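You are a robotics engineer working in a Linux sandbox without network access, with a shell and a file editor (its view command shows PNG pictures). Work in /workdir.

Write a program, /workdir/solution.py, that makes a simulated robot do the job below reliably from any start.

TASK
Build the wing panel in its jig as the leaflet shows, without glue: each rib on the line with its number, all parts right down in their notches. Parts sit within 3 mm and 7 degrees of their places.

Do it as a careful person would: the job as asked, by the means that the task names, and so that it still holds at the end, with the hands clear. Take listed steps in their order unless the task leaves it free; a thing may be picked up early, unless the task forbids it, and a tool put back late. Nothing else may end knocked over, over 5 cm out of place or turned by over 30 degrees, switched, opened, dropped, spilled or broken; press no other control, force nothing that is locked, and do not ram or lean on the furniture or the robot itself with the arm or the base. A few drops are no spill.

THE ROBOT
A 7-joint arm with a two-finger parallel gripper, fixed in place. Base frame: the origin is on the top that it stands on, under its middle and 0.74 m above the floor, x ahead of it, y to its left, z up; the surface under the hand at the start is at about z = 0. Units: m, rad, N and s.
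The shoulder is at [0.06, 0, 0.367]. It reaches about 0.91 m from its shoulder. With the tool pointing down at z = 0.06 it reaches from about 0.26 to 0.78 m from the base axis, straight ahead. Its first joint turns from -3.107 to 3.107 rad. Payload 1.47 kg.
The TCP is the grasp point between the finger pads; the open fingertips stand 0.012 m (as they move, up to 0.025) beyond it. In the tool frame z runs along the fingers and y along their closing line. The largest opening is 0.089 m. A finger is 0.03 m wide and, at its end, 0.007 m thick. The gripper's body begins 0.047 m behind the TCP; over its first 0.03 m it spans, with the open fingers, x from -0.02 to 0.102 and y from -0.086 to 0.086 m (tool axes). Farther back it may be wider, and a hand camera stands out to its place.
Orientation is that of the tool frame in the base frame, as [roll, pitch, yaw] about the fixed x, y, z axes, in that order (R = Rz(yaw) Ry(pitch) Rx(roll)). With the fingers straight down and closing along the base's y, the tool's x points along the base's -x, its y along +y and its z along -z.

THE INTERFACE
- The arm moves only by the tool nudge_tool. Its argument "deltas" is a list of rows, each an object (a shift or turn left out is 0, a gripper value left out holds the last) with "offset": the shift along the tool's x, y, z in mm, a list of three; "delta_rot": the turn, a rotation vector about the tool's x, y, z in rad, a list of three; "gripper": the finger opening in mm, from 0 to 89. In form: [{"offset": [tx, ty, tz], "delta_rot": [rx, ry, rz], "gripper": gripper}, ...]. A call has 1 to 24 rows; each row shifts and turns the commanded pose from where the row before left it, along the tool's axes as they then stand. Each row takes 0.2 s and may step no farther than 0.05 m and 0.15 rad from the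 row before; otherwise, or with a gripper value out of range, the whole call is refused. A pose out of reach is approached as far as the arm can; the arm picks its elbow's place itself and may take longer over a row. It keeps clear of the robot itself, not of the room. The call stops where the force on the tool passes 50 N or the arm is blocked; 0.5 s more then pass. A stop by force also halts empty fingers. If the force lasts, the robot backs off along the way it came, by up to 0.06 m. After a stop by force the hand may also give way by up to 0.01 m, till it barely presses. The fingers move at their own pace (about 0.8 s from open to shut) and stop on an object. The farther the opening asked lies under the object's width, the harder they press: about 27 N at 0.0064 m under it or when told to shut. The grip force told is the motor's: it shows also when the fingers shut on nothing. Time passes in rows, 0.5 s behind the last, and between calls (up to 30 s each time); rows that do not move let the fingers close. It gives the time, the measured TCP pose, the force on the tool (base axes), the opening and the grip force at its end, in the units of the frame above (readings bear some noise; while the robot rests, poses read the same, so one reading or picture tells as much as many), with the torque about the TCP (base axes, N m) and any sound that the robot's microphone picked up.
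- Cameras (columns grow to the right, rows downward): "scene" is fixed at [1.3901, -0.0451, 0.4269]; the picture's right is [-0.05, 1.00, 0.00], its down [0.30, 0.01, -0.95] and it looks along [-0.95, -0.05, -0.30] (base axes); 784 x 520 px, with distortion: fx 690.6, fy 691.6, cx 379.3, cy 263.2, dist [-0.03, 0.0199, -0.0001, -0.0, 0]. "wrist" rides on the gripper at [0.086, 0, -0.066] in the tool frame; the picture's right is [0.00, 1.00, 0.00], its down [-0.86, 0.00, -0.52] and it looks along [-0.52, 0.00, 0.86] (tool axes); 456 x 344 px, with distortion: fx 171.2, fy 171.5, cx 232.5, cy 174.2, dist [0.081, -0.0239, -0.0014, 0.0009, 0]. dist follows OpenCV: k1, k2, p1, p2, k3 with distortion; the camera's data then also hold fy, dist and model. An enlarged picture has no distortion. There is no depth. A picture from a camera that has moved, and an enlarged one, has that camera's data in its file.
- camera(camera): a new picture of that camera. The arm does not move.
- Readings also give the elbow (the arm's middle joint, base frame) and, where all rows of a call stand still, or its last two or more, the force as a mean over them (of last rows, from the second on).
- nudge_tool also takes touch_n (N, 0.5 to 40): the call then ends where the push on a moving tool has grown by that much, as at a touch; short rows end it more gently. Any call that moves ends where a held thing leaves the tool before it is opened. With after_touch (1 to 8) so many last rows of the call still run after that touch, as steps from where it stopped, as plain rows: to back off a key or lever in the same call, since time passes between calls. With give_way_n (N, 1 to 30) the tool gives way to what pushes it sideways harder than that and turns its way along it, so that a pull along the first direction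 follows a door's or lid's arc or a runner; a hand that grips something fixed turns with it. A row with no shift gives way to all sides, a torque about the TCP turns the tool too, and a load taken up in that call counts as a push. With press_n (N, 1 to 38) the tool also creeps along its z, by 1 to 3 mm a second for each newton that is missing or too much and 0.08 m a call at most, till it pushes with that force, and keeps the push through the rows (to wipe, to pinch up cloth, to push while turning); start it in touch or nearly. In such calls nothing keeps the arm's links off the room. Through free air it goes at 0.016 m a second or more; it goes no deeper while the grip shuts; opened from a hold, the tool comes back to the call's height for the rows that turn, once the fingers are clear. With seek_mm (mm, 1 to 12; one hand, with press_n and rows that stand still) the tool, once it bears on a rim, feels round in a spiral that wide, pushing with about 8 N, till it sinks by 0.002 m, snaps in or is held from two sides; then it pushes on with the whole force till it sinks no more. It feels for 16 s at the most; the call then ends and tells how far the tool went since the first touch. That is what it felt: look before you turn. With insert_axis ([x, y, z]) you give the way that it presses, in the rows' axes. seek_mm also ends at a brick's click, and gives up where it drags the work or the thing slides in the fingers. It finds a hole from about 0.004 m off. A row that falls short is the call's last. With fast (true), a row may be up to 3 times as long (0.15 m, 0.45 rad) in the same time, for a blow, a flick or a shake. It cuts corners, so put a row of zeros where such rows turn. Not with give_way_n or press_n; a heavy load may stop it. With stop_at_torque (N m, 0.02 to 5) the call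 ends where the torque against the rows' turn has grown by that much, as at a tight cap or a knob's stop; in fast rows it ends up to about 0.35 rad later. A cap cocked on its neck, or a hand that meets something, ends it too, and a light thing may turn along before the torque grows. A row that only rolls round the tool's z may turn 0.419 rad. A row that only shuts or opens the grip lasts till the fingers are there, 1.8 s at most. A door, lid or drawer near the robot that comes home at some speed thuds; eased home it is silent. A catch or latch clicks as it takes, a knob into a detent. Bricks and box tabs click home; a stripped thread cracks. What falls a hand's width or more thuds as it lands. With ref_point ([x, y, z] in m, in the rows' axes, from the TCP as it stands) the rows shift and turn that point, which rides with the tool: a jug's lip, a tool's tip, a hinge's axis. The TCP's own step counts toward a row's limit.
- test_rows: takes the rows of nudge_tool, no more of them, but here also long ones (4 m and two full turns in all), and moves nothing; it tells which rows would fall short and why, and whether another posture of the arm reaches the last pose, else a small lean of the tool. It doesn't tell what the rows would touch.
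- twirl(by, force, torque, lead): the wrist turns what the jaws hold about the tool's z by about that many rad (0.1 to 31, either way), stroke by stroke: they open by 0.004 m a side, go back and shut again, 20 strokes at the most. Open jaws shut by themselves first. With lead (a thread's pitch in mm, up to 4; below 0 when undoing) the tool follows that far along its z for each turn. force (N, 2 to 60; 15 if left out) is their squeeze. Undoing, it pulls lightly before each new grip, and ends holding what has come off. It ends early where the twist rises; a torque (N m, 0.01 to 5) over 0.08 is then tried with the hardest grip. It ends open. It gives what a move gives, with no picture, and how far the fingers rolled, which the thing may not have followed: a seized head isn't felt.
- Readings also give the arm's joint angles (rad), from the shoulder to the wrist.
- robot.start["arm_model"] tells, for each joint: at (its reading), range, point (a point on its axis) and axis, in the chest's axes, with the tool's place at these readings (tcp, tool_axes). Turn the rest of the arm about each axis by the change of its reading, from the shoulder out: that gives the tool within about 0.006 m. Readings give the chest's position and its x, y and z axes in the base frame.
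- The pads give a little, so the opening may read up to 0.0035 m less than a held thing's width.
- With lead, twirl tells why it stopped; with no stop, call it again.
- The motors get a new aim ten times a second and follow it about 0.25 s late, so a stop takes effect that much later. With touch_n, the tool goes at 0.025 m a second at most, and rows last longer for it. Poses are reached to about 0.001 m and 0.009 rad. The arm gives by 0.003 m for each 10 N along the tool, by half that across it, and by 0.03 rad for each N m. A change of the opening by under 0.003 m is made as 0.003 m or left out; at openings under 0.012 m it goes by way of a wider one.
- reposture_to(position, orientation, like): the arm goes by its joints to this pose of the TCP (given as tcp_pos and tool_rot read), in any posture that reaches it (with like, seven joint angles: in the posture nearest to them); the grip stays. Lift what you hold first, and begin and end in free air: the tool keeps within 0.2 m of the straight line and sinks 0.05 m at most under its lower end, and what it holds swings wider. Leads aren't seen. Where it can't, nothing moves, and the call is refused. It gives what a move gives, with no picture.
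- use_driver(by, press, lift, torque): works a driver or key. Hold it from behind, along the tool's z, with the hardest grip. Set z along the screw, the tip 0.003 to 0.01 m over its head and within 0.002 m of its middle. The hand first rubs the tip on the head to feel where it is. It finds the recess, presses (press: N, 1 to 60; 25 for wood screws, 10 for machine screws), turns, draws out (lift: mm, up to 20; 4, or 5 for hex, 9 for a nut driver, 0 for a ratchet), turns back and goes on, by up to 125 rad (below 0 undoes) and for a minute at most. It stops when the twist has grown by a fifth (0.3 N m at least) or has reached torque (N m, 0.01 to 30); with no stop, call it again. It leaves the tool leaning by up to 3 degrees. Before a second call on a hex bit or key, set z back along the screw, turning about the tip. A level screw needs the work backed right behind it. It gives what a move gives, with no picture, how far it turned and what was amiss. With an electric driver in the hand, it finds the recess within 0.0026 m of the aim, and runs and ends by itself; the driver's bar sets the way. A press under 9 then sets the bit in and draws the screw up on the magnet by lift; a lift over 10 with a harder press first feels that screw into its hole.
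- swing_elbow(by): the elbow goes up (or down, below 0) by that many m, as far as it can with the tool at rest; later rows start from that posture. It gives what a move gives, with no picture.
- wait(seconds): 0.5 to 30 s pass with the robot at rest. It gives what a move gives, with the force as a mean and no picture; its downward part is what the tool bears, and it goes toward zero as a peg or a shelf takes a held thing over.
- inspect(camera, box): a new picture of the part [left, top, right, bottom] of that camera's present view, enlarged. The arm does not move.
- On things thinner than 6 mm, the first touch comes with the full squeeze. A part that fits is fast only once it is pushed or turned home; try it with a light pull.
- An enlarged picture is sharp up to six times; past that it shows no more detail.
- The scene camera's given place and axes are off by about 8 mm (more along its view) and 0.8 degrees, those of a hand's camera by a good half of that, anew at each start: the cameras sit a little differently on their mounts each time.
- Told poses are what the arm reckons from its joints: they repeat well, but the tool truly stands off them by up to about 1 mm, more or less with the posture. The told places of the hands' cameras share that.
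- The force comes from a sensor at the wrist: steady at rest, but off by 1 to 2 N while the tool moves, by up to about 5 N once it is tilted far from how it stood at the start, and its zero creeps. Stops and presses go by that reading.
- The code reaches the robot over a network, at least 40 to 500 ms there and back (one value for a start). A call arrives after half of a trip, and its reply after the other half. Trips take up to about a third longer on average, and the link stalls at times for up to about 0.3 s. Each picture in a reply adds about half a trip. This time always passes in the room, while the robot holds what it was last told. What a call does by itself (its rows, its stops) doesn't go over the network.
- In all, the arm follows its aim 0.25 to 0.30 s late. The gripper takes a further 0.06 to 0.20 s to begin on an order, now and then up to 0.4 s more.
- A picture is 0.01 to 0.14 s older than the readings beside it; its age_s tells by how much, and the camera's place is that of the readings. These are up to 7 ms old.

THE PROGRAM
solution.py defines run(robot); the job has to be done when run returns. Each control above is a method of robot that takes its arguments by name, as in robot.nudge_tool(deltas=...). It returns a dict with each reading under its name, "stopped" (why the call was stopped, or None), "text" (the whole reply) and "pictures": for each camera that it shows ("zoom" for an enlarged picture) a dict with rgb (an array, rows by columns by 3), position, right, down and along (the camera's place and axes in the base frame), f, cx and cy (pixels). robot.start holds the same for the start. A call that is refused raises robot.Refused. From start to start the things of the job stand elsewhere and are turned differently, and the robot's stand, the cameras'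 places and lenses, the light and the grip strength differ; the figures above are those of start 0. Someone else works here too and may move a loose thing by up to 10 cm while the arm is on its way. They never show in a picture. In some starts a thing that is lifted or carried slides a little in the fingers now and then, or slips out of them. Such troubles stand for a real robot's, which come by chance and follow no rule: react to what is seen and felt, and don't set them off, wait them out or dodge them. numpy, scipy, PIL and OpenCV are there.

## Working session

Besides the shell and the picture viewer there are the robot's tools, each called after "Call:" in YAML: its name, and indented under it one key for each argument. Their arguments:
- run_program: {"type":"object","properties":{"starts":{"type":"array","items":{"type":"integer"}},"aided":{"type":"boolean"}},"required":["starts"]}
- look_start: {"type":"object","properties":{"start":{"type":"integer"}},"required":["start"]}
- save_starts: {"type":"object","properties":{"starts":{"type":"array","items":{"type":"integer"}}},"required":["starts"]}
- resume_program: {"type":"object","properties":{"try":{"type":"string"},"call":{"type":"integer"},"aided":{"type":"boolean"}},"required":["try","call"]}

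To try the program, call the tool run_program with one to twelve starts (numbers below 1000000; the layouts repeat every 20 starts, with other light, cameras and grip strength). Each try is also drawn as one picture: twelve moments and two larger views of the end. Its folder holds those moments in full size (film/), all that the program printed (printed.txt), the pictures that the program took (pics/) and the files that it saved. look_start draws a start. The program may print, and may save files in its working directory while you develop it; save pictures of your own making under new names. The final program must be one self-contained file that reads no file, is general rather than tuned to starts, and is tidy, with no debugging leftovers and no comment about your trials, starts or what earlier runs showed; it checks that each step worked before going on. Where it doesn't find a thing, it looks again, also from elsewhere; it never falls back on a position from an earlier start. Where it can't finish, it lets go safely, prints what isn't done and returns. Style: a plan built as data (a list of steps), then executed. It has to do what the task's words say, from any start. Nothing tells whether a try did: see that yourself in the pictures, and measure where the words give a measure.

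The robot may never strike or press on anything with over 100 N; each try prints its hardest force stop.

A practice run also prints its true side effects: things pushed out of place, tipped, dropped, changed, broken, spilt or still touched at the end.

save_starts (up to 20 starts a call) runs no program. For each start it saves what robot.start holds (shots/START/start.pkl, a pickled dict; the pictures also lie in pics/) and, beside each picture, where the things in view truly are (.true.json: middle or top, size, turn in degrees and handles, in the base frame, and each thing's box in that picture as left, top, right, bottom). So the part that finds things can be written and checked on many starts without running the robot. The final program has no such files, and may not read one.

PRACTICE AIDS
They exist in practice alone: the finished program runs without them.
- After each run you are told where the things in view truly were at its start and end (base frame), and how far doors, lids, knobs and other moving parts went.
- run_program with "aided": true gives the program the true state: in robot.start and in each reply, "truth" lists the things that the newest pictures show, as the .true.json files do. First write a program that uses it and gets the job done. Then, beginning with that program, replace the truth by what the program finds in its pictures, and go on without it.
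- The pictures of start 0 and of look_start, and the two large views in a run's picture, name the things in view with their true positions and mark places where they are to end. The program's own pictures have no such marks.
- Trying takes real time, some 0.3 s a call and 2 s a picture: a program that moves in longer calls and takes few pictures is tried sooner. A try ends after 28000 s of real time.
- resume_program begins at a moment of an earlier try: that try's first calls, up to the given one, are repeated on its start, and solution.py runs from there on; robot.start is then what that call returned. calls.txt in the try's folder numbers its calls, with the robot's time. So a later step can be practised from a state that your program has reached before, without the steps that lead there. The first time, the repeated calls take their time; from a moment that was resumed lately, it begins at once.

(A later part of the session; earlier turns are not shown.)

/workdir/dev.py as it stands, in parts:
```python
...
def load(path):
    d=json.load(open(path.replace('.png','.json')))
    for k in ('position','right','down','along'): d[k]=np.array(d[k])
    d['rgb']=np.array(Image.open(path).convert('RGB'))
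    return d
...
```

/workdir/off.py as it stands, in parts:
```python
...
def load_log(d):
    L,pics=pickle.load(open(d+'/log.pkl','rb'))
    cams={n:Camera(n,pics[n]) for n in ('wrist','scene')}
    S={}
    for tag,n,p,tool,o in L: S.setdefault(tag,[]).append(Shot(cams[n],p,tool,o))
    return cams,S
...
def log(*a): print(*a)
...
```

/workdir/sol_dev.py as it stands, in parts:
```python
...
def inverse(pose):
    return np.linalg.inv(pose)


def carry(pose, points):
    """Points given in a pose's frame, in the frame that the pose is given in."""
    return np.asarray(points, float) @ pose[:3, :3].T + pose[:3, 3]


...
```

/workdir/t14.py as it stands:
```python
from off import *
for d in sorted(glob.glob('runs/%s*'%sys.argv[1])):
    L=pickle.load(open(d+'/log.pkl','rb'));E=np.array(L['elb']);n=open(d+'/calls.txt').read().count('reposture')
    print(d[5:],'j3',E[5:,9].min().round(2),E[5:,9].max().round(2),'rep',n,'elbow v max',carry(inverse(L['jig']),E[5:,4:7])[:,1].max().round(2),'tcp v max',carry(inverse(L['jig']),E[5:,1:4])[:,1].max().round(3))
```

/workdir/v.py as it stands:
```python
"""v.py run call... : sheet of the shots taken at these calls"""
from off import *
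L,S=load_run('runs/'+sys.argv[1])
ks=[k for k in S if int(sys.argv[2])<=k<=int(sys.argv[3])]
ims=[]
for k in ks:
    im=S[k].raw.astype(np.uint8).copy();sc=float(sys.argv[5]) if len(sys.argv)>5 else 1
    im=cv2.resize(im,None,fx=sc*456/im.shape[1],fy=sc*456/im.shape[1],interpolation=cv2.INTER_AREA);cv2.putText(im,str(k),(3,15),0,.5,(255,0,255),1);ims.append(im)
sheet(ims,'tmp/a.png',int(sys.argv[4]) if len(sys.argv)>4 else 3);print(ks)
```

Call:
run_program:
  starts: [3,4,5,6,8,10]

```text
start 3: the program ran to its end; ended at 403 s after 262 calls; force stops 0; side effects: none; picture: runs/027_start3/film.png
truly, at the start (base frame, m): leading edge middle [0.419, -0.196, 0.019], turned -21.0 degrees; trailing edge middle [0.577, -0.135, 0.018], turned 138.0 degrees; spruce spar middle [0.625, -0.081, 0.016], turned 138.0 degrees; spruce spar middle [0.601, -0.108, 0.016], turned 138.0 degrees; wing rib middle [0.664, -0.4, 0.019], turned 140.0 degrees; wing rib middle [0.348, 0.056, 0.019], turned 139.0 degrees; wing rib middle [0.694, -0.418, 0.019], turned 140.0 degrees; wing rib middle [0.618, -0.35, 0.019], turned 140.0 degrees; wing rib middle [0.303, 0.107, 0.019], turned 139.0 degrees; wing rib middle [0.648, -0.367, 0.019], turned 140.0 degrees; wing rib middle [0.383, 0.045, 0.019], turned 139.0 degrees; wing rib middle [0.334, 0.091, 0.019], turned 139.0 degrees; rib holder middle [0.345, 0.078, 0.007], turned 139.0 degrees; stick rest middle [0.613, -0.095, 0.006], turned 138.0 degrees
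truly, at the end (base frame, m): leading edge middle [0.511, -0.147, 0.019], turned 135.0 degrees; trailing edge middle [0.415, -0.244, 0.018], turned 127.0 degrees; spruce spar middle [0.625, -0.081, 0.016], turned 138.0 degrees; spruce spar middle [0.481, -0.176, 0.016], turned 135.0 degrees; wing rib middle [0.664, -0.4, 0.019], turned 140.0 degrees; wing rib middle [0.348, 0.056, 0.019], turned 139.0 degrees; wing rib middle [0.694, -0.418, 0.019], turned 140.0 degrees; wing rib middle [0.618, -0.35, 0.019], turned 140.0 degrees; wing rib middle [0.303, 0.107, 0.019], turned 139.0 degrees; wing rib middle [0.648, -0.367, 0.019], turned 140.0 degrees; wing rib middle [0.383, 0.045, 0.019], turned 139.0 degrees; wing rib middle [0.334, 0.091, 0.019], turned 139.0 degrees; leaflet middle [0.269, -0.391, 0.133], turned 125.0 degrees; rib holder middle [0.663, -0.375, 0.007], turned 140.0 degrees; stick rest middle [0.613, -0.095, 0.006], turned 138.0 degrees; glue bottle middle [0.439, -0.65, 0.088], turned 155.0 degrees
Trying to seat the leading edge: dropped on purpose.
Trying to seat the lower spar: dropped on purpose.
Trying to seat the trailing edge: dropped on purpose.
The wing panel is built.

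start 4: the program ran to its end; ended at 338 s after 221 calls; force stops 0; side effects: none; picture: runs/027_start4/film.png
truly, at the start (base frame, m): leading edge middle [0.638, -0.041, 0.016], turned -54.0 degrees; trailing edge middle [0.527, -0.086, 0.018], turned 132.0 degrees; spruce spar middle [0.58, -0.037, 0.016], turned 132.0 degrees; spruce spar middle [0.553, -0.062, 0.016], turned 132.0 degrees; wing rib middle [0.648, -0.413, 0.019], turned 134.0 degrees; wing rib middle [0.317, 0.065, 0.019], turned 145.0 degrees; wing rib middle [0.675, -0.434, 0.019], turned 134.0 degrees; wing rib middle [0.606, -0.359, 0.019], turned 134.0 degrees; wing rib middle [0.267, 0.112, 0.019], turned 145.0 degrees; wing rib middle [0.634, -0.379, 0.019], turned 134.0 degrees; wing rib middle [0.353, 0.058, 0.019], turned 145.0 degrees; wing rib middle [0.299, 0.099, 0.019], turned 145.0 degrees; rib holder middle [0.312, 0.088, 0.007], turned 145.0 degrees; stick rest middle [0.567, -0.05, 0.006], turned 132.0 degrees
truly, at the end (base frame, m): leading edge middle [0.511, -0.147, 0.019], turned 135.0 degrees; trailing edge middle [0.414, -0.243, 0.018], turned 127.0 degrees; spruce spar middle [0.58, -0.037, 0.016], turned 132.0 degrees; spruce spar middle [0.481, -0.176, 0.016], turned 135.0 degrees; wing rib middle [0.648, -0.413, 0.019], turned 134.0 degrees; wing rib middle [0.317, 0.065, 0.019], turned 145.0 degrees; wing rib middle [0.675, -0.434, 0.019], turned 134.0 degrees; wing rib middle [0.606, -0.359, 0.019], turned 134.0 degrees; wing rib middle [0.267, 0.112, 0.019], turned 145.0 degrees; wing rib middle [0.634, -0.379, 0.019], turned 134.0 degrees; wing rib middle [0.353, 0.058, 0.019], turned 145.0 degrees; wing rib middle [0.299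, 0.099, 0.019], turned 145.0 degrees; leaflet middle [0.249, -0.384, 0.133], turned 132.0 degrees; rib holder middle [0.649, -0.389, 0.007], turned 134.0 degrees; stick rest middle [0.567, -0.05, 0.006], turned 132.0 degrees; glue bottle middle [0.439, -0.65, 0.088], turned 155.0 degrees
Trying to seat the leading edge: dropped on purpose.
Trying to seat the lower spar: dropped on purpose.
Trying to seat the trailing edge: dropped on purpose.
The wing panel is built.

start 5: the program ran to its end; ended at 580 s after 349 calls; force stops 0; side effects: none; picture: runs/027_start5/film.png
truly, at the start (base frame, m): leading edge middle [0.576, 0.027, 0.019], turned 133.0 degrees; trailing edge middle [0.497, -0.047, 0.018], turned 133.0 degrees; spruce spar middle [0.55, 0.002, 0.016], turned 133.0 degrees; spruce spar middle [0.524, -0.022, 0.016], turned 133.0 degrees; wing rib middle [0.641, -0.348, 0.019], turned 135.0 degrees; wing rib middle [0.303, 0.118, 0.019], turned 111.0 degrees; wing rib middle [0.669, -0.368, 0.019], turned 135.0 degrees; wing rib middle [0.599, -0.294, 0.019], turned 135.0 degrees; wing rib middle [0.288, 0.185, 0.019], turned 111.0 degrees; wing rib middle [0.628, -0.314, 0.019], turned 135.0 degrees; wing rib middle [0.329, 0.092, 0.019], turned 111.0 degrees; wing rib middle [0.308, 0.157, 0.019], turned 111.0 degrees; leaflet middle [0.225, -0.371, 0.133], turned 136.0 degrees; stick rest middle [0.537, -0.01, 0.006], turned 133.0 degrees; rib holder middle [0.642, -0.323, 0.007], turned 135.0 degrees
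truly, at the end (base frame, m): leading edge middle [0.476, -0.112, 0.019], turned 135.0 degrees; trailing edge middle [0.497, -0.046, 0.018], turned 133.0 degrees; spruce spar middle [0.551, 0.005, 0.016], turned 134.0 degrees; spruce spar middle [0.456, -0.125, 0.016], turned 135.0 degrees; wing rib middle [0.641, -0.348, 0.019], turned 135.0 degrees; wing rib middle [0.303, 0.118, 0.019], turned 111.0 degrees; wing rib middle [0.669, -0.368, 0.019], turned 135.0 degrees; wing rib middle [0.599, -0.294, 0.019], turned 135.0 degrees; wing rib middle [0.288, 0.185, 0.019], turned 111.0 degrees; wing rib middle [0.628, -0.314, 0.019], turned 135.0 degrees; wing rib middle [0.329, 0.092, 0.019], turned 111.0 degrees; wing rib middle [0.308, 0.157, 0.019], turned 111.0 degrees; leaflet middle [0.225, -0.371, 0.133], turned 136.0 degrees; stick rest middle [0.537, -0.009, 0.006], turned 133.0 degrees; rib holder middle [0.642, -0.323, 0.007], turned 135.0 degrees; rib holder middle [0.312, 0.14, 0.007], turned 111.0 degrees
Trying to seat the leading edge: dropped on purpose.
Trying to seat the leading edge: the fingers did not close on the leading edge.
Trying to seat the lower spar: dropped on purpose.
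Trying to seat the lower spar: the fingers did not close on the lower spar.
Trying to seat the lower spar: the fingers cannot get at the lower spar.
Trying to seat the lower spar: the fingers cannot get at the lower spar.
Trying to seat the lower spar: the fingers cannot get at the lower spar.
Not done: seat the lower spar; seat the trailing edge.

start 6: the program ran to its end; ended at 371 s after 174 calls; force stops 0; side effects: none; picture: runs/027_start6/film.png
truly, at the start (base frame, m): leading edge middle [0.554, -0.035, 0.019], turned 133.0 degrees; trailing edge middle [0.475, -0.108, 0.018], turned 133.0 degrees; spruce spar middle [0.528, -0.059, 0.016], turned 133.0 degrees; spruce spar middle [0.502, -0.084, 0.016], turned 133.0 degrees; wing rib middle [0.602, -0.386, 0.019], turned 135.0 degrees; wing rib middle [0.226, 0.002, 0.019], turned 133.0 degrees; wing rib middle [0.631, -0.406, 0.019], turned 135.0 degrees; wing rib middle [0.561, -0.331, 0.019], turned 135.0 degrees; wing rib middle [0.187, 0.058, 0.019], turned 133.0 degrees; wing rib middle [0.589, -0.351, 0.019], turned 135.0 degrees; wing rib middle [0.26, -0.013, 0.019], turned 133.0 degrees; wing rib middle [0.216, 0.039, 0.019], turned 133.0 degrees; stick rest middle [0.515, -0.072, 0.006], turned 133.0 degrees; rib holder middle [0.226, 0.025, 0.007], turned 133.0 degrees
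truly, at the end (base frame, m): leading edge middle [0.52, -0.069, 0.019], turned 133.0 degrees; trailing edge middle [0.476, -0.109, 0.018], turned 133.0 degrees; spruce spar middle [0.529, -0.059, 0.016], turned 133.0 degrees; spruce spar middle [0.502, -0.085, 0.016], turned 133.0 degrees; wing rib middle [0.602, -0.386, 0.019], turned 135.0 degrees; wing rib middle [0.226, 0.002, 0.019], turned 133.0 degrees; wing rib middle [0.631, -0.406, 0.019], turned 135.0 degrees; wing rib middle [0.561, -0.331, 0.019], turned 135.0 degrees; wing rib middle [0.187, 0.058, 0.019], turned 133.0 degrees; wing rib middle [0.589, -0.351, 0.019], turned 135.0 degrees; wing rib middle [0.26, -0.013, 0.019], turned 133.0 degrees; wing rib middle [0.216, 0.039, 0.019], turned 133.0 degrees; stick rest middle [0.515, -0.072, 0.006], turned 133.0 degrees; rib holder middle [0.603, -0.361, 0.007], turned 135.0 degrees; rib holder middle [0.226, 0.025, 0.007], turned 133.0 degrees; leaflet middle [0.23, -0.407, 0.133], turned 134.0 degrees
Trying to seat the leading edge: dropped on purpose.
Trying to seat the leading edge: the fingers did not close on the leading edge.
Trying to seat the leading edge: the leading edge is nowhere to be seen.
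Trying to seat the leading edge: the leading edge is no longer where it was.
Trying to seat the leading edge: the leading edge is no longer where it was.
Not done: seat the leading edge; seat the lower spar; seat the trailing edge.

start 8: the program ran to its end; ended at 581 s after 366 calls; force stops 0; side effects: none; picture: runs/027_start8/film.png
truly, at the start (base frame, m): leading edge middle [0.631, -0.041, 0.019], turned 135.0 degrees; trailing edge middle [0.555, -0.117, 0.018], turned 135.0 degrees; spruce spar middle [0.606, -0.066, 0.016], turned 135.0 degrees; spruce spar middle [0.58, -0.092, 0.016], turned 135.0 degrees; wing rib middle [0.678, -0.388, 0.019], turned 136.0 degrees; wing rib middle [0.244, -0.025, 0.019], turned 131.0 degrees; wing rib middle [0.707, -0.408, 0.019], turned 136.0 degrees; wing rib middle [0.635, -0.334, 0.019], turned 136.0 degrees; wing rib middle [0.206, 0.032, 0.019], turned 131.0 degrees; wing rib middle [0.664, -0.354, 0.019], turned 136.0 degrees; wing rib middle [0.277, -0.042, 0.019], turned 131.0 degrees; wing rib middle [0.235, 0.012, 0.019], turned 131.0 degrees; stick rest middle [0.593, -0.079, 0.006], turned 135.0 degrees; rib holder middle [0.244, -0.003, 0.007], turned 131.0 degrees; leaflet middle [0.302, -0.36, 0.133], turned 134.0 degrees
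truly, at the end (base frame, m): leading edge middle [0.557, -0.106, 0.019], turned 135.0 degrees; trailing edge middle [0.552, -0.121, 0.018], turned 135.0 degrees; spruce spar middle [0.606, -0.066, 0.016], turned 135.0 degrees; spruce spar middle [0.58, -0.092, 0.016], turned 135.0 degrees; wing rib middle [0.678, -0.388, 0.019], turned 136.0 degrees; wing rib middle [0.244, -0.025, 0.019], turned 131.0 degrees; wing rib middle [0.707, -0.408, 0.019], turned 136.0 degrees; wing rib middle [0.635, -0.334, 0.019], turned 136.0 degrees; wing rib middle [0.206, 0.032, 0.019], turned 131.0 degrees; wing rib middle [0.664, -0.354, 0.019], turned 136.0 degrees; wing rib middle [0.277, -0.042, 0.019], turned 131.0 degrees; wing rib middle [0.235, 0.012, 0.019], turned 131.0 degrees; stick rest middle [0.593, -0.079, 0.006], turned 135.0 degrees; rib holder middle [0.679, -0.363, 0.007], turned 136.0 degrees; leaflet middle [0.302, -0.36, 0.133], turned 134.0 degrees; rib holder middle [0.244, -0.003, 0.007], turned 131.0 degrees
Trying to seat the leading edge: dropped on purpose.
Trying to seat the leading edge: the leading edge is nowhere to be seen.
Trying to seat the leading edge: the leading edge is nowhere to be seen.
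Trying to seat the leading edge: the leading edge is nowhere to be seen.
Trying to seat the leading edge: the fingers did not close on the leading edge.
Not done: seat the leading edge; seat the lower spar; seat the trailing edge.

start 10: the program ran to its end; ended at 410 s after 265 calls; force stops 0; side effects: wing nose on the floor; picture: runs/027_start10/film.png
truly, at the start (base frame, m): leading edge middle [0.625, -0.037, 0.019], turned 137.0 degrees; trailing edge middle [0.55, -0.116, 0.018], turned 137.0 degrees; spruce spar middle [0.6, -0.063, 0.016], turned 137.0 degrees; spruce spar middle [0.575, -0.09, 0.016], turned 137.0 degrees; wing rib middle [0.682, -0.389, 0.019], turned 135.0 degrees; wing rib middle [0.28, 0.042, 0.019], turned 132.0 degrees; wing rib middle [0.71, -0.409, 0.019], turned 135.0 degrees; wing rib middle [0.64, -0.334, 0.019], turned 135.0 degrees; wing rib middle [0.241, 0.099, 0.019], turned 132.0 degrees; wing rib middle [0.668, -0.354, 0.019], turned 135.0 degrees; wing rib middle [0.313, 0.027, 0.019], turned 132.0 degrees; wing rib middle [0.27, 0.079, 0.019], turned 132.0 degrees; stick rest middle [0.588, -0.077, 0.006], turned 137.0 degrees; leaflet middle [0.285, -0.38, 0.133], turned 128.0 degrees; rib holder middle [0.28, 0.065, 0.007], turned 132.0 degrees
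truly, at the end (base frame, m): trailing edge middle [0.55, -0.116, 0.018], turned 137.0 degrees; spruce spar middle [0.6, -0.063, 0.016], turned 137.0 degrees; spruce spar middle [0.575, -0.09, 0.016], turned 137.0 degrees; wing rib middle [0.682, -0.389, 0.019], turned 135.0 degrees; wing rib middle [0.28, 0.042, 0.019], turned 132.0 degrees; wing rib middle [0.71, -0.409, 0.019], turned 135.0 degrees; wing rib middle [0.64, -0.334, 0.019], turned 135.0 degrees; wing rib middle [0.241, 0.099, 0.019], turned 132.0 degrees; wing rib middle [0.668, -0.354, 0.019], turned 135.0 degrees; wing rib middle [0.313, 0.027, 0.019], turned 132.0 degrees; wing rib middle [0.27, 0.079, 0.019], turned 132.0 degrees; rib holder middle [0.28, 0.065, 0.007], turned 132.0 degrees; stick rest middle [0.588, -0.077, 0.006], turned 137.0 degrees; leaflet middle [0.285, -0.38, 0.133], turned 128.0 degrees
Trying to seat the leading edge: dropped on purpose.
Trying to seat the leading edge: the leading edge is nowhere to be seen.
Trying to seat the leading edge: the leading edge is nowhere to be seen.
Trying to seat the leading edge: the leading edge is nowhere to be seen.
Trying to seat the leading edge: the leading edge is nowhere to be seen.
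Not done: seat the leading edge; seat the lower spar; seat the trailing edge.
```

```bash
cd /workdir && for d in runs/027*; do echo $d; grep -h "DROP\|  roll\|TROUB\|JAM\|any grasp" $d/log.txt | cut -c1-150; done; python3 t14.py 027
```

```text
runs/027_start10
[62]   roll -1 [  -4. -200.    7.]
[70] DROPPED at [ 0.603 -0.055  0.09 ]
[70] TROUBLE dropped on purpose
[93] TROUBLE the leading edge is nowhere to be seen
[149] TROUBLE the leading edge is nowhere to be seen
[206] TROUBLE the leading edge is nowhere to be seen
[263] TROUBLE the leading edge is nowhere to be seen
runs/027_start3
[63]   roll -1 [30. 58.  7.]
[71] DROPPED at [ 0.421 -0.194  0.09 ]
[71] TROUBLE dropped on purpose
[80]   roll -1 [30. 55.  7.]
[114]   roll 1 [ -37. -133.    4.]
[122] DROPPED at [ 0.496 -0.169  0.09 ]
[122] TROUBLE dropped on purpose
[131]   roll 1 [ -3. -15.   4.]
[131]   any grasp 0.002 [-0.003  3.142 -0.15   0.   ]
[156]   roll 1 [ -36. -135.    4.]
[183]   roll 1 [-39. -97.   6.]
[191] DROPPED at [ 0.435 -0.23   0.09 ]
[191] TROUBLE dropped on purpose
[202]   roll 92 [-4. 68.  7.]
[232]   roll -1 [-4. 47.  6.]
runs/027_start4
[62]   roll 0 [ -15. -207.    4.]
[70] DROPPED at [ 0.616 -0.055  0.09 ]
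[70] TROUBLE dropped on purpose
[79]   roll 0 [ -14. -234.   -5.]
[111]   roll 1 [  30. -132.    4.]
[119] DROPPED at [ 0.54  -0.084  0.09 ]
[119] TROUBLE dropped on purpose
[128]   roll 1 [   1. -114.    4.]
[128]   any grasp 0.0 [-0.148  3.142  0.     0.   ]
[152]   roll 1 [  30. -135.    4.]
[180]   roll 0 [ 31. -96.   6.]
[188] DROPPED at [ 0.455 -0.184  0.09 ]
[188] TROUBLE dropped on purpose
[199]   roll 1 [ 9. 32.  6.]
runs/027_start5
[74]   roll 0 [  26. -211.    7.]
[82] DROPPED at [ 0.538 -0.023  0.09 ]
[82] TROUBLE dropped on purpose
[108]   roll 113 [  17. -163.    6.]
[108]   any grasp 0.005 [-0.153  3.142 -0.3    0.   ]
[145]   roll 165 [  25. -232.   -5.]
[176]   roll 141 [-0. 49.  7.]
[205]   roll 141 [-4. 50.  6.]
[217] TROUBLE the fingers did not close on the leading edge
[233]   roll 113 [-5. 46.  7.]
[262]   roll -1 [-4. 40.  7.]
[294]   roll 1 [  29. -135.    4.]
[302] DROPPED at [ 0.451 -0.131  0.09 ]
[302] TROUBLE dropped on purpose
[311]   roll 2 [  4. -15.   4.]
[311]   any grasp 0.002 [0.002 3.142 0.    0.   ]
[321] TROUBLE the fingers did not close on the lower spar
[331]   roll 2 [  4. -18.   4.]
[331] TROUBLE the fingers cannot get at the lower spar
[339]   roll 2 [  3. -19.   4.]
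[339] TROUBLE the fingers cannot get at the lower spar
[347]   roll 2 [  4. -18.   4.]
[347] TROUBLE the fingers cannot get at the lower spar
runs/027_start6
[66]   roll 0 [  -1. -202.    7.]
[74] DROPPED at [ 0.52  -0.071  0.09 ]
[74] TROUBLE dropped on purpose
[91]   roll 0 [   1. -145.    7.]
[91]   any grasp 0.01 [0.002 3.142 0.    0.   ]
[102] TROUBLE the fingers did not close on the leading edge
[132] TROUBLE the leading edge is nowhere to be seen
[153]   roll 89 [  -0. -154.    7.]
[153]   any grasp 0.01 [0.002 0.    0.    0.   ]
[155] TROUBLE the leading edge is no longer where it was
[170]   roll 89 [  -0. -154.    7.]
[170]   any grasp 0.01 [0.002 0.    0.    0.   ]
[172] TROUBLE the leading edge is no longer where it was
runs/027_start8
[66]   roll 0 [ -11. -202.    7.]
[74] DROPPED at [ 0.578 -0.09   0.09 ]
[74] TROUBLE dropped on purpose
[101] TROUBLE the leading edge is nowhere to be seen
[212] TROUBLE the leading edge is nowhere to be seen
[322] TROUBLE the leading edge is nowhere to be seen
[353]   roll -89 [  -4. -109.    7.]
[353]   any grasp 0.01 [0.002 3.142 0.    0.   ]
[364] TROUBLE the fingers did not close on the leading edge
027_start10 j3 -0.23 0.58 rep 4 elbow v max 0.27 tcp v max 0.083
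027_start3 j3 -0.57 0.48 rep 5 elbow v max 0.26 tcp v max 0.166
027_start4 j3 -0.54 0.53 rep 2 elbow v max 0.26 tcp v max 0.165
027_start5 j3 -0.61 0.63 rep 9 elbow v max 0.27 tcp v max 0.122
027_start6 j3 -0.24 0.46 rep 2 elbow v max 0.21 tcp v max 0.078
027_start8 j3 -0.32 0.57 rep 3 elbow v max 0.26 tcp v max 0.102
```

```bash
cd /workdir && cat > t19.py <<'E'
from off import *
import re
for d in sorted(glob.glob('runs/0*')):
    if not os.path.exists(d+'/log.txt'): continue
    part=None;shut=None
    try: L=pickle.load(open(d+'/log.pkl','rb'));E=np.array(L['elb'])
    except Exception: continue
    for l in open(d+'/log.txt'):
        m=re.match(r'\[(\d+)\] ((leading|trailing) edge|(lower|top) spar|rib \d)$',l.strip())
        if m: part=m.group(2)
        if '  shut' in l: shut=int(l[1:l.index(']')])
        if '~' in l and ('left' in l or 'slip' in l or 'lost' in l) and shut:
            k=int(l[1:l.index(']')]);r=E[E[:,0]==k][0];s=E[E[:,0]==shut][0]
            print(d[5:],part,'calls after shut',k-shut,'dt %.1f'%(r[-1]-s[-1]),'from',np.round(carry(inverse(L['jig']),s[1:4])*1e3),'at',np.round(carry(inverse(L['jig']),r[1:4])*1e3))
E
python3 t19.py; grep -h "~" runs/018*/log.txt | cut -c1-200 | sed 's/^\[[0-9]*\]//; s/row [0-9]*//' | sort | uniq -c | sort -rn | head -8
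```

```text
013_start1 rib 8 calls after shut 2 dt 4.1 from [306.  16.  27.] at [148.  16.  77.]
013_start9 rib 2 calls after shut 1 dt 1.9 from [ 241. -105.   25.] at [ 240. -105.   64.]
014_start9 rib 2 calls after shut 33 dt 56.9 from [ 130. -217.   14.] at [-205.    4.  306.]
014_start9 rib 2 calls after shut 45 dt 73.7 from [ 130. -217.   14.] at [-62. -28. 200.]
014_start9 rib 2 calls after shut 59 dt 96.9 from [ 130. -217.   14.] at [-263.  -17.  307.]
018_start16 rib 2 calls after shut 8 dt 11.2 from [ 282. -111.   25.] at [-10.  -2.  64.]
018_start16 rib 5 calls after shut 2 dt 4.3 from [ 349. -102.   26.] at [126. -17.  79.]
018_start16 rib 6 calls after shut 1 dt 1.8 from [-252.  -19.   24.] at [-251.  -19.   64.]
018_start20 trailing edge calls after shut 2 dt 4.0 from [ -22. -107.   28.] at [-1. 94. 67.]
018_start20 rib 2 calls after shut 1 dt 1.7 from [271. -64.  25.] at [271. -64.  62.]
018_start21 trailing edge calls after shut 2 dt 4.4 from [  20. -109.   26.] at [ 1. 95. 66.]
018_start26 lower spar calls after shut 1 dt 2.1 from [   1. -131.   28.] at [   2. -132.   68.]
020_start0 None calls after shut 1 dt 1.4 from [ -24. -214.   33.] at [ -24. -213.   56.]
021_start2 leading edge calls after shut 1 dt 2.0 from [-3. 44. 30.] at [-3. 44. 70.]
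027_start6 leading edge calls after shut 30 dt 72.6 from [  -0. -202.   27.] at [   1. -147.   41.]
     18      ~ nudge_tool stopped in : the force on the tool changed by as much as was asked; the commanded pose now lies on the row's line, as far along as the tool got []
      7      ~ nudge_tool stopped in : the held thing left the tool; the commanded pose is now the measured one []
```

```bash
cd /workdir && grep -v "ease" runs/027_start8/log.txt | sed -n '/DROPPED/,/TROUBLE the leading edge is nowhere/p' | cut -c1-220 | head -30; python3 v.py 027_start8 76 100 3
```

```text
[74] DROPPED at [ 0.578 -0.09   0.09 ]
[74] TROUBLE dropped on purpose
[75] leading edge
[101]        | rib 2 5478 [0.92 0.94] [-0.  0.  1.] 41 | rib 3 5473 [0.87 0.91] [-0.04  0.01  1.  ] 41 | rib 1 5398 [0.88 0.91] [ 0.03 -0.    1.  ] 40
[101]   identify [ 0.244 -0.026  0.018] rib 2 0.92
[101] TROUBLE the leading edge is nowhere to be seen
[77, 79, 81, 83, 85, 87, 89, 93, 95, 97, 99]
```

View /workdir/tmp/a.png

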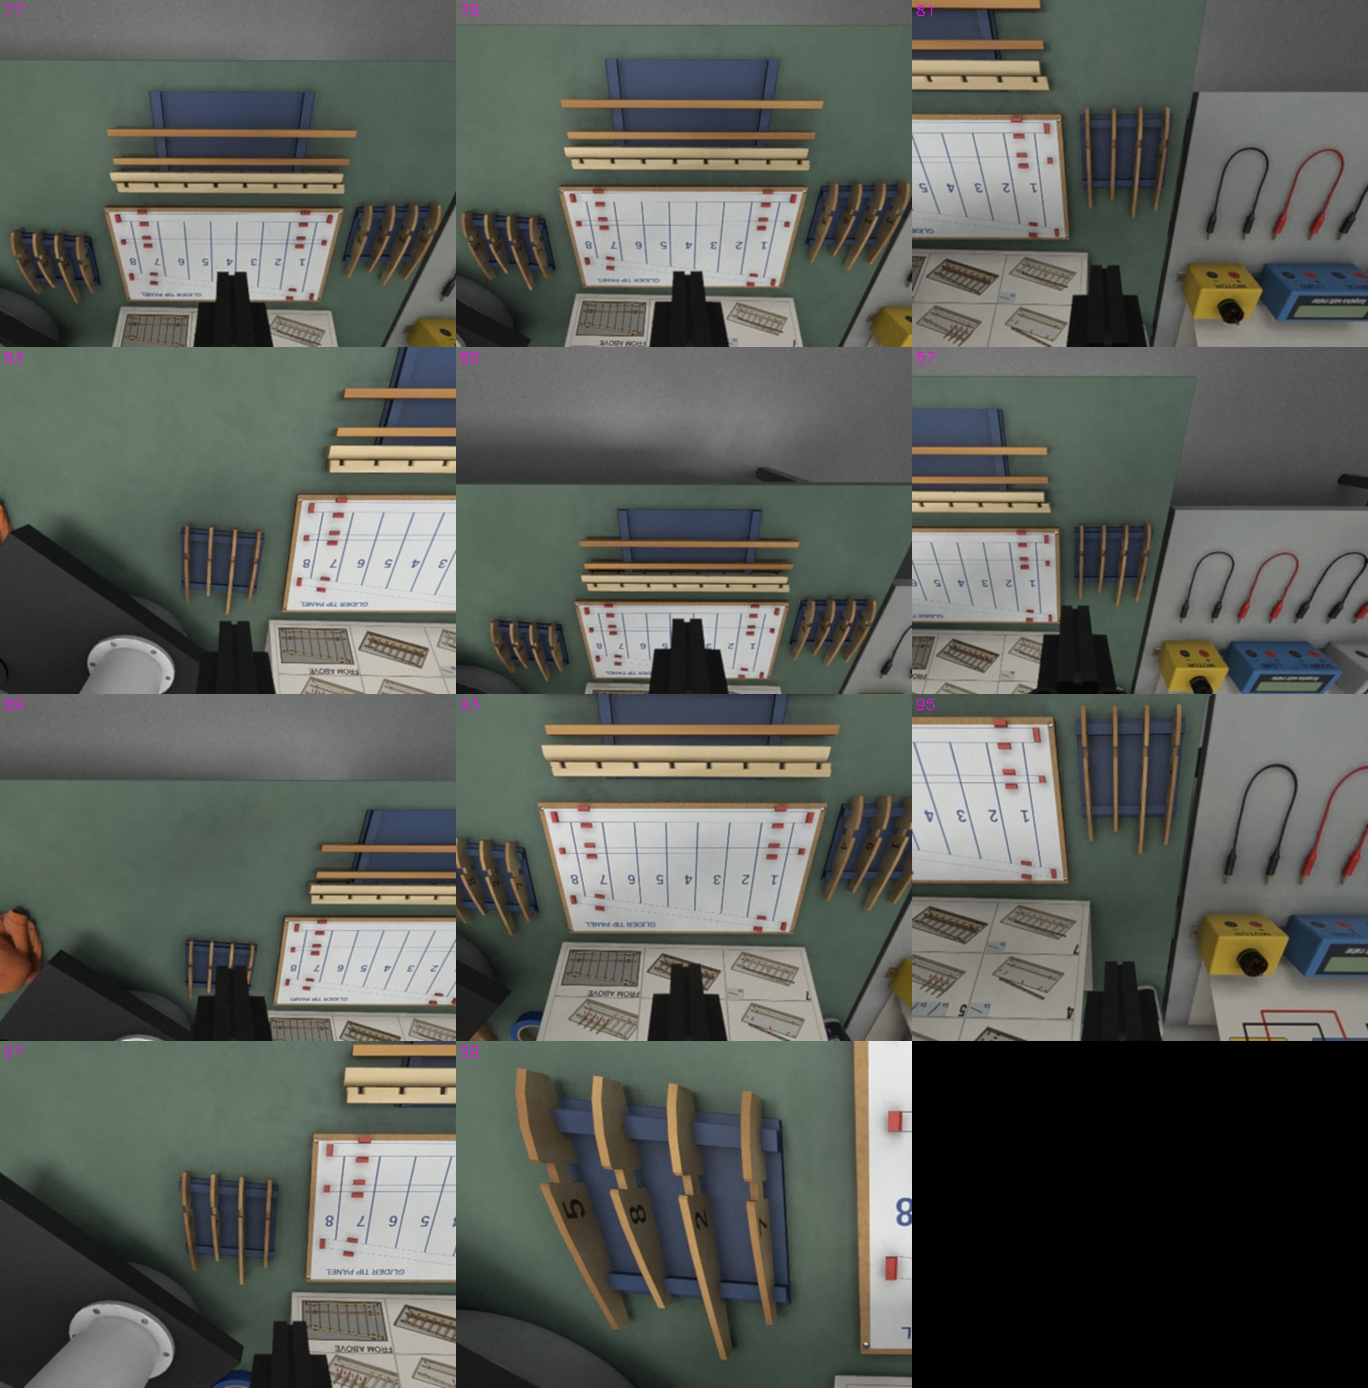

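```bash
cd /workdir && grep -v "ease" runs/027_start6/log.txt | sed -n '/DROPPED/,$p' | grep -v "rib" | cut -c1-220 | head -50; sed -n '/\[311\]/,/\[321\] TROU/p' runs/027_start5/log.txt | cut -c1-200; grep -h -B8 "in hand" runs/018*/log.txt | grep "edge$\|spar$\|in hand" | awk '/edge$|spar$/{p=$0;next} p{print p,$0;p=""}' | head; python3 - <<'E'
import glob,re,numpy as np
np.set_printoptions(suppress=True,linewidth=200)
for f in sorted(glob.glob('runs/01[38]*/log.txt')):
    part=None
    for l in open(f):
        m=re.match(r'\[(\d+)\] ((leading|trailing) edge|(lower|top) spar|rib \d)$',l.strip())
        if m: part=m.group(2)
        if 'in hand' in l:
            v=np.array(l[l.rindex('[')+1:l.rindex(']')].split(),float)
            if abs(v[:3]).max()>2.5 or abs(v[3:]).max()>(40 if 'rib' in part else 15): print(f[5:16],part,v)
E
```

```text
[74] DROPPED at [ 0.52  -0.071  0.09 ]
[74] TROUBLE dropped on purpose
[75] leading edge
[91]        | leading edge 23938 [0.83 0.87] [-0. -0.  1.] 134 | leading edge 23656 [0.75 0.76] [ 0.   -1.   -0.06] -46 | leading edge 23652 [0.77 0.61] [0.   1.   0.06] -46
[91]   identify [ 0.514 -0.073  0.018] leading edge 0.83
[91]   misfit 105.7
[91]   roll 0 [   1. -145.    7.]
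[91]   any grasp 0.01 [0.002 3.142 0.    0.   ]
[93]   hover 0.76 [ 0.1  0.2  0.2 -0.  -0.  -0.9]
[100]     ~ nudge_tool stopped in row 1: the held thing left the tool; the commanded pose is now the measured one []
[100]   shut 0.0 [ 1.5 -2.  -6.4  6.6  2.  -3.7] [ 0.   0.  -0.1]
[102] TROUBLE the fingers did not close on the leading edge
[103] leading edge
[109]   refit leading edge [0.32 0.04 0.21 0.03] [-0.9 -3.4  1.1  8.2 -2.  16.5]
[132] TROUBLE the leading edge is nowhere to be seen
[133] leading edge
[141]        | trailing edge 24005 [0.93 0.95] [-0.    0.01  1.  ] 133 | trailing edge 23960 [0.81 0.82] [ 0.  0. -1.] -47 | leading edge 23906 [0.75 0.81] [-0.   -0.05 -1.  ] 133
[141]   identify [ 0.475 -0.11   0.018] trailing edge 0.93
[147]        | leading edge 27814 [0.66 0.74] [0.   1.   0.01] -47 | leading edge 25948 [0.71 0.8 ] [-0.    1.   -0.02] 133 | leading edge 27582 [0.59 0.58] [-0.   -0.08  1.  ] 133
[147]   identify [ 0.522 -0.067  0.018] leading edge 0.66
[153]        | lower spar 16482 [0.99 0.99] [-0.    0.02  1.  ] 133
[153]   identify [ 0.503 -0.085  0.018] lower spar 0.99
[153]   misfit 347.1
[153]   roll 89 [  -0. -154.    7.]
[153]   any grasp 0.01 [0.002 0.    0.    0.   ]
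[155]   hover 0.55 [-0.5 -0.2  0.1  0.  -0.2 -1.4]
[155] TROUBLE the leading edge is no longer where it was
[156] leading edge
[162]   refit leading edge [0.54 0.57 0.73 0.77] [-0.2 -0.2 -0.  -6.8 -0.4 -0.3]
[170]        | leading edge 27666 [0.72 0.78] [0.   1.   0.02] -47 | leading edge 25808 [0.75 0.83] [-0.    1.   -0.02] 133 | leading edge 27450 [0.6  0.59] [-0.   -0.09  1.  ] 133
[170]   identify [ 0.522 -0.067  0.018] leading edge 0.72
[170]   misfit 347.3
[170]   roll 89 [  -0. -154.    7.]
[170]   any grasp 0.01 [0.002 0.    0.    0.   ]
[172]   hover 0.55 [-0.3 -0.1  0.2  0.  -0.3 -1.8]
[172] TROUBLE the leading edge is no longer where it was
[311]        | lower spar 15901 [0.97 0.98] [0.   0.03 1.  ] 135
[311]   identify [ 0.454 -0.126  0.018] lower spar 0.97
[311]   misfit 16.1
[311]   roll 2 [  4. -15.   4.]
[311]   any grasp 0.002 [0.002 3.142 0.    0.   ]
[313]   hover 0.98 [ 0.6 -0.1  1.1  0.  -0.2 -0.5]
[315]     ~ nudge_tool stopped in row 5: the force on the tool changed by as much as was asked; the commanded pose now lies on the row's line, as far along as the tool got []
[315]   ease [0.2 0.5 2.9] [-0.2  0.1  0.4]
[316]   ease [0.3 0.4 2.8] [-1.8  0.6  4.8]
[319]   shut 0.0 [ 0.3 -0.7 -4.8  3.6  5.  -6.1] [-0.1 -0.1  2. ]
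[321] TROUBLE the fingers did not close on the lower spar
[85] lower spar [101]   in hand [0.98 0.98 0.98] [0.93 0.98] [ 0.7 -0.5 -0.4  0.4 -2.   3. ]
[116] trailing edge [130]   in hand [0.87 0.87 0.87] [0.99 0.8 ] [ 0.3 -0.7 -0.2  1.  -2.   3.6]
[383] top spar [397]   in hand [0.96 0.96 0.96] [0.97 0.96] [ 0.5 -0.8 -0.4  0.7 -2.4  2.3]
[83] lower spar [97]   in hand [0.93 0.92 0.93] [0.93 0.88] [ 0.9  0.2  0.4 -0.1 -0.6  3. ]
[111] trailing edge [125]   in hand [0.93 0.93 0.93] [0.91 0.94] [ 0.2  0.2 -0.3 -0.  -0.9  4.2]
[337] top spar [351]   in hand [0.85 0.85 0.85] [0.76 0.7 ] [ 1.1  0.2 -0.2  0.  -0.2  3.2]
[91] lower spar [106]   in hand [0.97 0.97 0.97] [0.93 1.  ] [ 0.4  0.4 -0.5 -0.3 -1.5  0.1]
[119] trailing edge [133]   in hand [0.75 0.75 0.75] [1.   0.54] [ 0.7  0.1 -0.6  0.3 -6.6  1.5]
[371] top spar [385]   in hand [0.96 0.96 0.96] [0.55 0.97] [ 0.3  0.1 -0.5  0.1 -5.4  1. ]
[97] lower spar [111]   in hand [1. 1. 1.] [1.   0.99] [ 0.8  0.  -0.1  0.1 -1.8  0.6]
013_start1/ rib 5 [ 0.  -0.2 -3.8 -0.2 22.5 -1.9]
013_start1/ rib 6 [ 1.1 -0.4 -3.6  0.7 24.6 -0.7]
013_start5/ trailing edge [-0.7 -0.4 -0.5  0.7 16.8  3.6]
018_start16 rib 2 [ -0.6   0.4  -2.5  -0.4 139.4  -1.4]
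018_start16 rib 8 [-0.1  0.7 -2.9 -1.2 26.3  1.1]
018_start18 rib 2 [ 0.2  0.3 -0.7 -0.4 63.7  0.7]
018_start21 rib 2 [-0.3 -0.6 -3.2  0.7 -8.7 -1.5]
```

```bash
cd /workdir && sed -n '/\[131\]   roll/,/\[14[0-9]\]   shut/p' runs/027_start3/log.txt | cut -c1-160; python3 - <<'E'
from off import *
np.set_printoptions(suppress=True,linewidth=200,precision=1)
for d,a,b in (('027_start5',312,320),('027_start3',132,141)):
    L=pickle.load(open('runs/'+d+'/log.pkl','rb'));E=np.array(L['elb'])
    for r in E[(E[:,0]>=a)&(E[:,0]<=b)]: print(r[0],carry(inverse(L['jig']),r[1:4])*1e3,r[14:17],r[17]*1e3)
E
python3 v.py 027_start5 313 313 1 2
```

```text
[131]   roll 1 [ -3. -15.   4.]
[131]   any grasp 0.002 [-0.003  3.142 -0.15   0.   ]
[133]   hover 1.0 [ 0.7  0.1  1.5 -0.  -0.3  0. ]
[135]   ease [0.2 0.  1.4] [ 0.1 -0.3  1. ]
[136]   ease [ 0.3 -0.1  1.3] [-1.9  0.6  5.3]
[139]   shut 0.008 [-0.  -0.4 -2.9  0.3  4.  -1.7] [ 0.2 -0.5  2. ]
[143]   ease [0.5 0.9 0.4] [ 0.1 -0.3  0.3]
[144]   ease [ 0.6  0.3 -0.4] [-0.2 -0.2  2.5]
[145]   ease [ 0.6  0.2 -0.5] [-0.8  0.8  6.4]
[156]   refit lower spar [0.99 0.99 1.   1.  ] [  0.1  -1.8  -0.6 -18.5   1.1  -2.3]
[156]   misfit 147.9
[156]   roll 1 [ -36. -135.    4.]
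[156]   grasp [0.    3.142 0.    0.   ]
[158]   hover 1.0 [ 0.   0.2  0.6 -0.  -0.  -0.9]
[160]   shut 0.008 [ 0.4  0.9  0.5 -6.3 -4.  -0.8] [-0.3 -1.   0.4]
[164]   in hand 0.97 0 0 [-1.   0.  -0.2  0.   2.   0. ]
[166]   ease [-0.1 -0.5  2.5] [-0.4 -1.2  1.5]
[167]   ease [-0.3 -0.2  0.1] [-2.6 -1.3  3.3]
[177]   refit lower spar [0.96 0.96 1.   1.   0.88] [-0.2  0.2 -0.1 16.   0.2 -0.2]
[177]   misfit 0.3
[177] trailing edge
[183]   refit trailing edge [0.95 0.96 0.96 0.95] [-0.1 -0.2  0.2  4.9  0.3  0. ]
[183]   misfit 227.1
[183]   roll 1 [-39. -97.   6.]
[183]   grasp [0.    3.142 0.    0.   ]
[185]   hover 0.99 [ 0.1 -0.   0.2  0.  -0.1 -1.1]
[187]   shut 0.0128 [ 0.1  0.2 -0.2 -1.5  3.7  1.5] [ 0.  -0.8  0.6]
[191] DROPPED at [ 0.435 -0.23   0.09 ]
[191] TROUBLE dropped on purpose
[192] trailing edge
[202]        | trailing edge 21614 [0.96 0.97] [-0.    1.   -0.03] 128 | trailing edge 20738 [0.68 0.68] [ 0.    1.   -0.05] -52 | trailing edge 21007 [0.87 0.6
[202]   identify [ 0.437 -0.228  0.018] trailing edge 0.96
[202]   misfit 40.2
[202]   roll 92 [-4. 68.  7.]
[204]   hover 0.99 [-0.1  0.1 -0.1 -0.  -0.9  3.5]
[206]   ease [-0.4  0.3  0.8] [-0.1  0.2  0. ]
[207]   ease [-0.6  0.1 -1.2] [0.2 0.2 0. ]
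[208]   ease [-0.6  0.3 -3.3] [ 0.3  0.1 -0.2]
[211]   shut 0.0109 [-0.8  0.2  1.4 -1.6  3.5 -2.4] [ 0.1 -1.   0.2]
[218]   ease [-0.8 -0.4  1.2] [-0.3 -0.4  0.3]
[219]   ease [-0.7 -0.5  0.2] [-0.9  0.   2.6]
[220]   ease [-0.6 -0.5  0.1] [-2.7  1.2  8.5]
[232]        | trailing edge 23289 [0.92 0.93] [ 0.   -0.01  1.  ] -52 | trailing edge 23161 [0.89 0.88] [ 0.   -0.01 -1.  ] 128 | trailing edge 22966 [0.75 0.7
[232]   identify [ 0.451 -0.211  0.018] trailing edge 0.92
[232]   misfit 334.8
[232]   roll -1 [-4. 47.  6.]
[232]   grasp [0.    3.142 0.    0.   ]
[234]   hover 0.95 [-0.3  0.1  0.1  0.  -0.1 -0.8]
[236]   shut 0.0128 [ 0.6 -1.5 -0.2  1.8  3.3 -0.7] [ 0.2 -1.1  0.2]
[243]   in hand 0.72 0 12 [-0.8 -0.  -0.4 -0.   3.7 -0. ]
[245]     ~ nudge_tool stopped in row 15: the force on the tool changed by as much as was asked; the commanded pose now lies on the row's line, as far along as 
[245]   ease [ 0.6 -0.6  4.2] [-0.4 -0.8 -0.3]
[246]   ease [-0.5 -0.2  2.3] [-0.9 -1.3 -0.5]
[247]   ease [-0.2 -0.   2.3] [-4.   0.4  6. ]
[248]   ease [-0.3 -0.   2.2] [-4.3  1.8 10.5]
[249]   ease [-0.3 -0.   2.2] [-6.1  2.8 15.8]
[261]   refit trailing edge [0.97 0.96 0.89 0.96 0.84] [-0.8  0.   0.1 24.   0.7 -1.5]
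[261]   misfit 1.0
312.0 [  5.2 -16.2  66.7] [ 0.1  0.1 -1.1] 22.0
314.0 [  5.  -15.4  40.7] [ 0.   0.1 -1. ] 22.0
315.0 [  5.7 -15.6  30.8] [-0.2  0.2 -0.6] 22.0
316.0 [  5.5 -15.6  30.7] [-1.8  0.7  3.8] 21.6
317.0 [  5.5 -15.6  30.8] [-1.3  0.5  1.8] 21.6
318.0 [  5.6 -15.7  30.8] [-0.3  0.2 -0.7] 22.0
319.0 [  5.2 -15.8  31.7] [-0.1 -0.1  2. ] 0.0
320.0 [  5.4 -15.4  30.9] [ 0.   0.2 -0.8] 14.0
132.0 [-10.1 -15.1  68.6] [-0.1 -0.9  0.5] 22.1
134.0 [ -9.3 -15.3  42.5] [-0.2 -0.6  0. ] 22.1
135.0 [ -8.3 -15.3  31. ] [-0.1 -0.9  1. ] 22.1
136.0 [ -8.5 -15.3  30.9] [-2.1  0.   5.3] 22.1
137.0 [ -8.5 -15.3  30.9] [-1.4 -0.2  3.4] 22.1
138.0 [ -8.5 -15.3  31. ] [-0.3 -0.6  0.9] 22.1
139.0 [ -8.6 -15.5  31.5] [ 0.2 -0.5  2. ] 8.0
140.0 [ -8.6 -14.7  69.5] [ 0.  -0.5  0.1] 8.0
141.0 [ -42.7 -134.6   74.3] [-0.2 -0.6  0.2] 8.0
[313]
```

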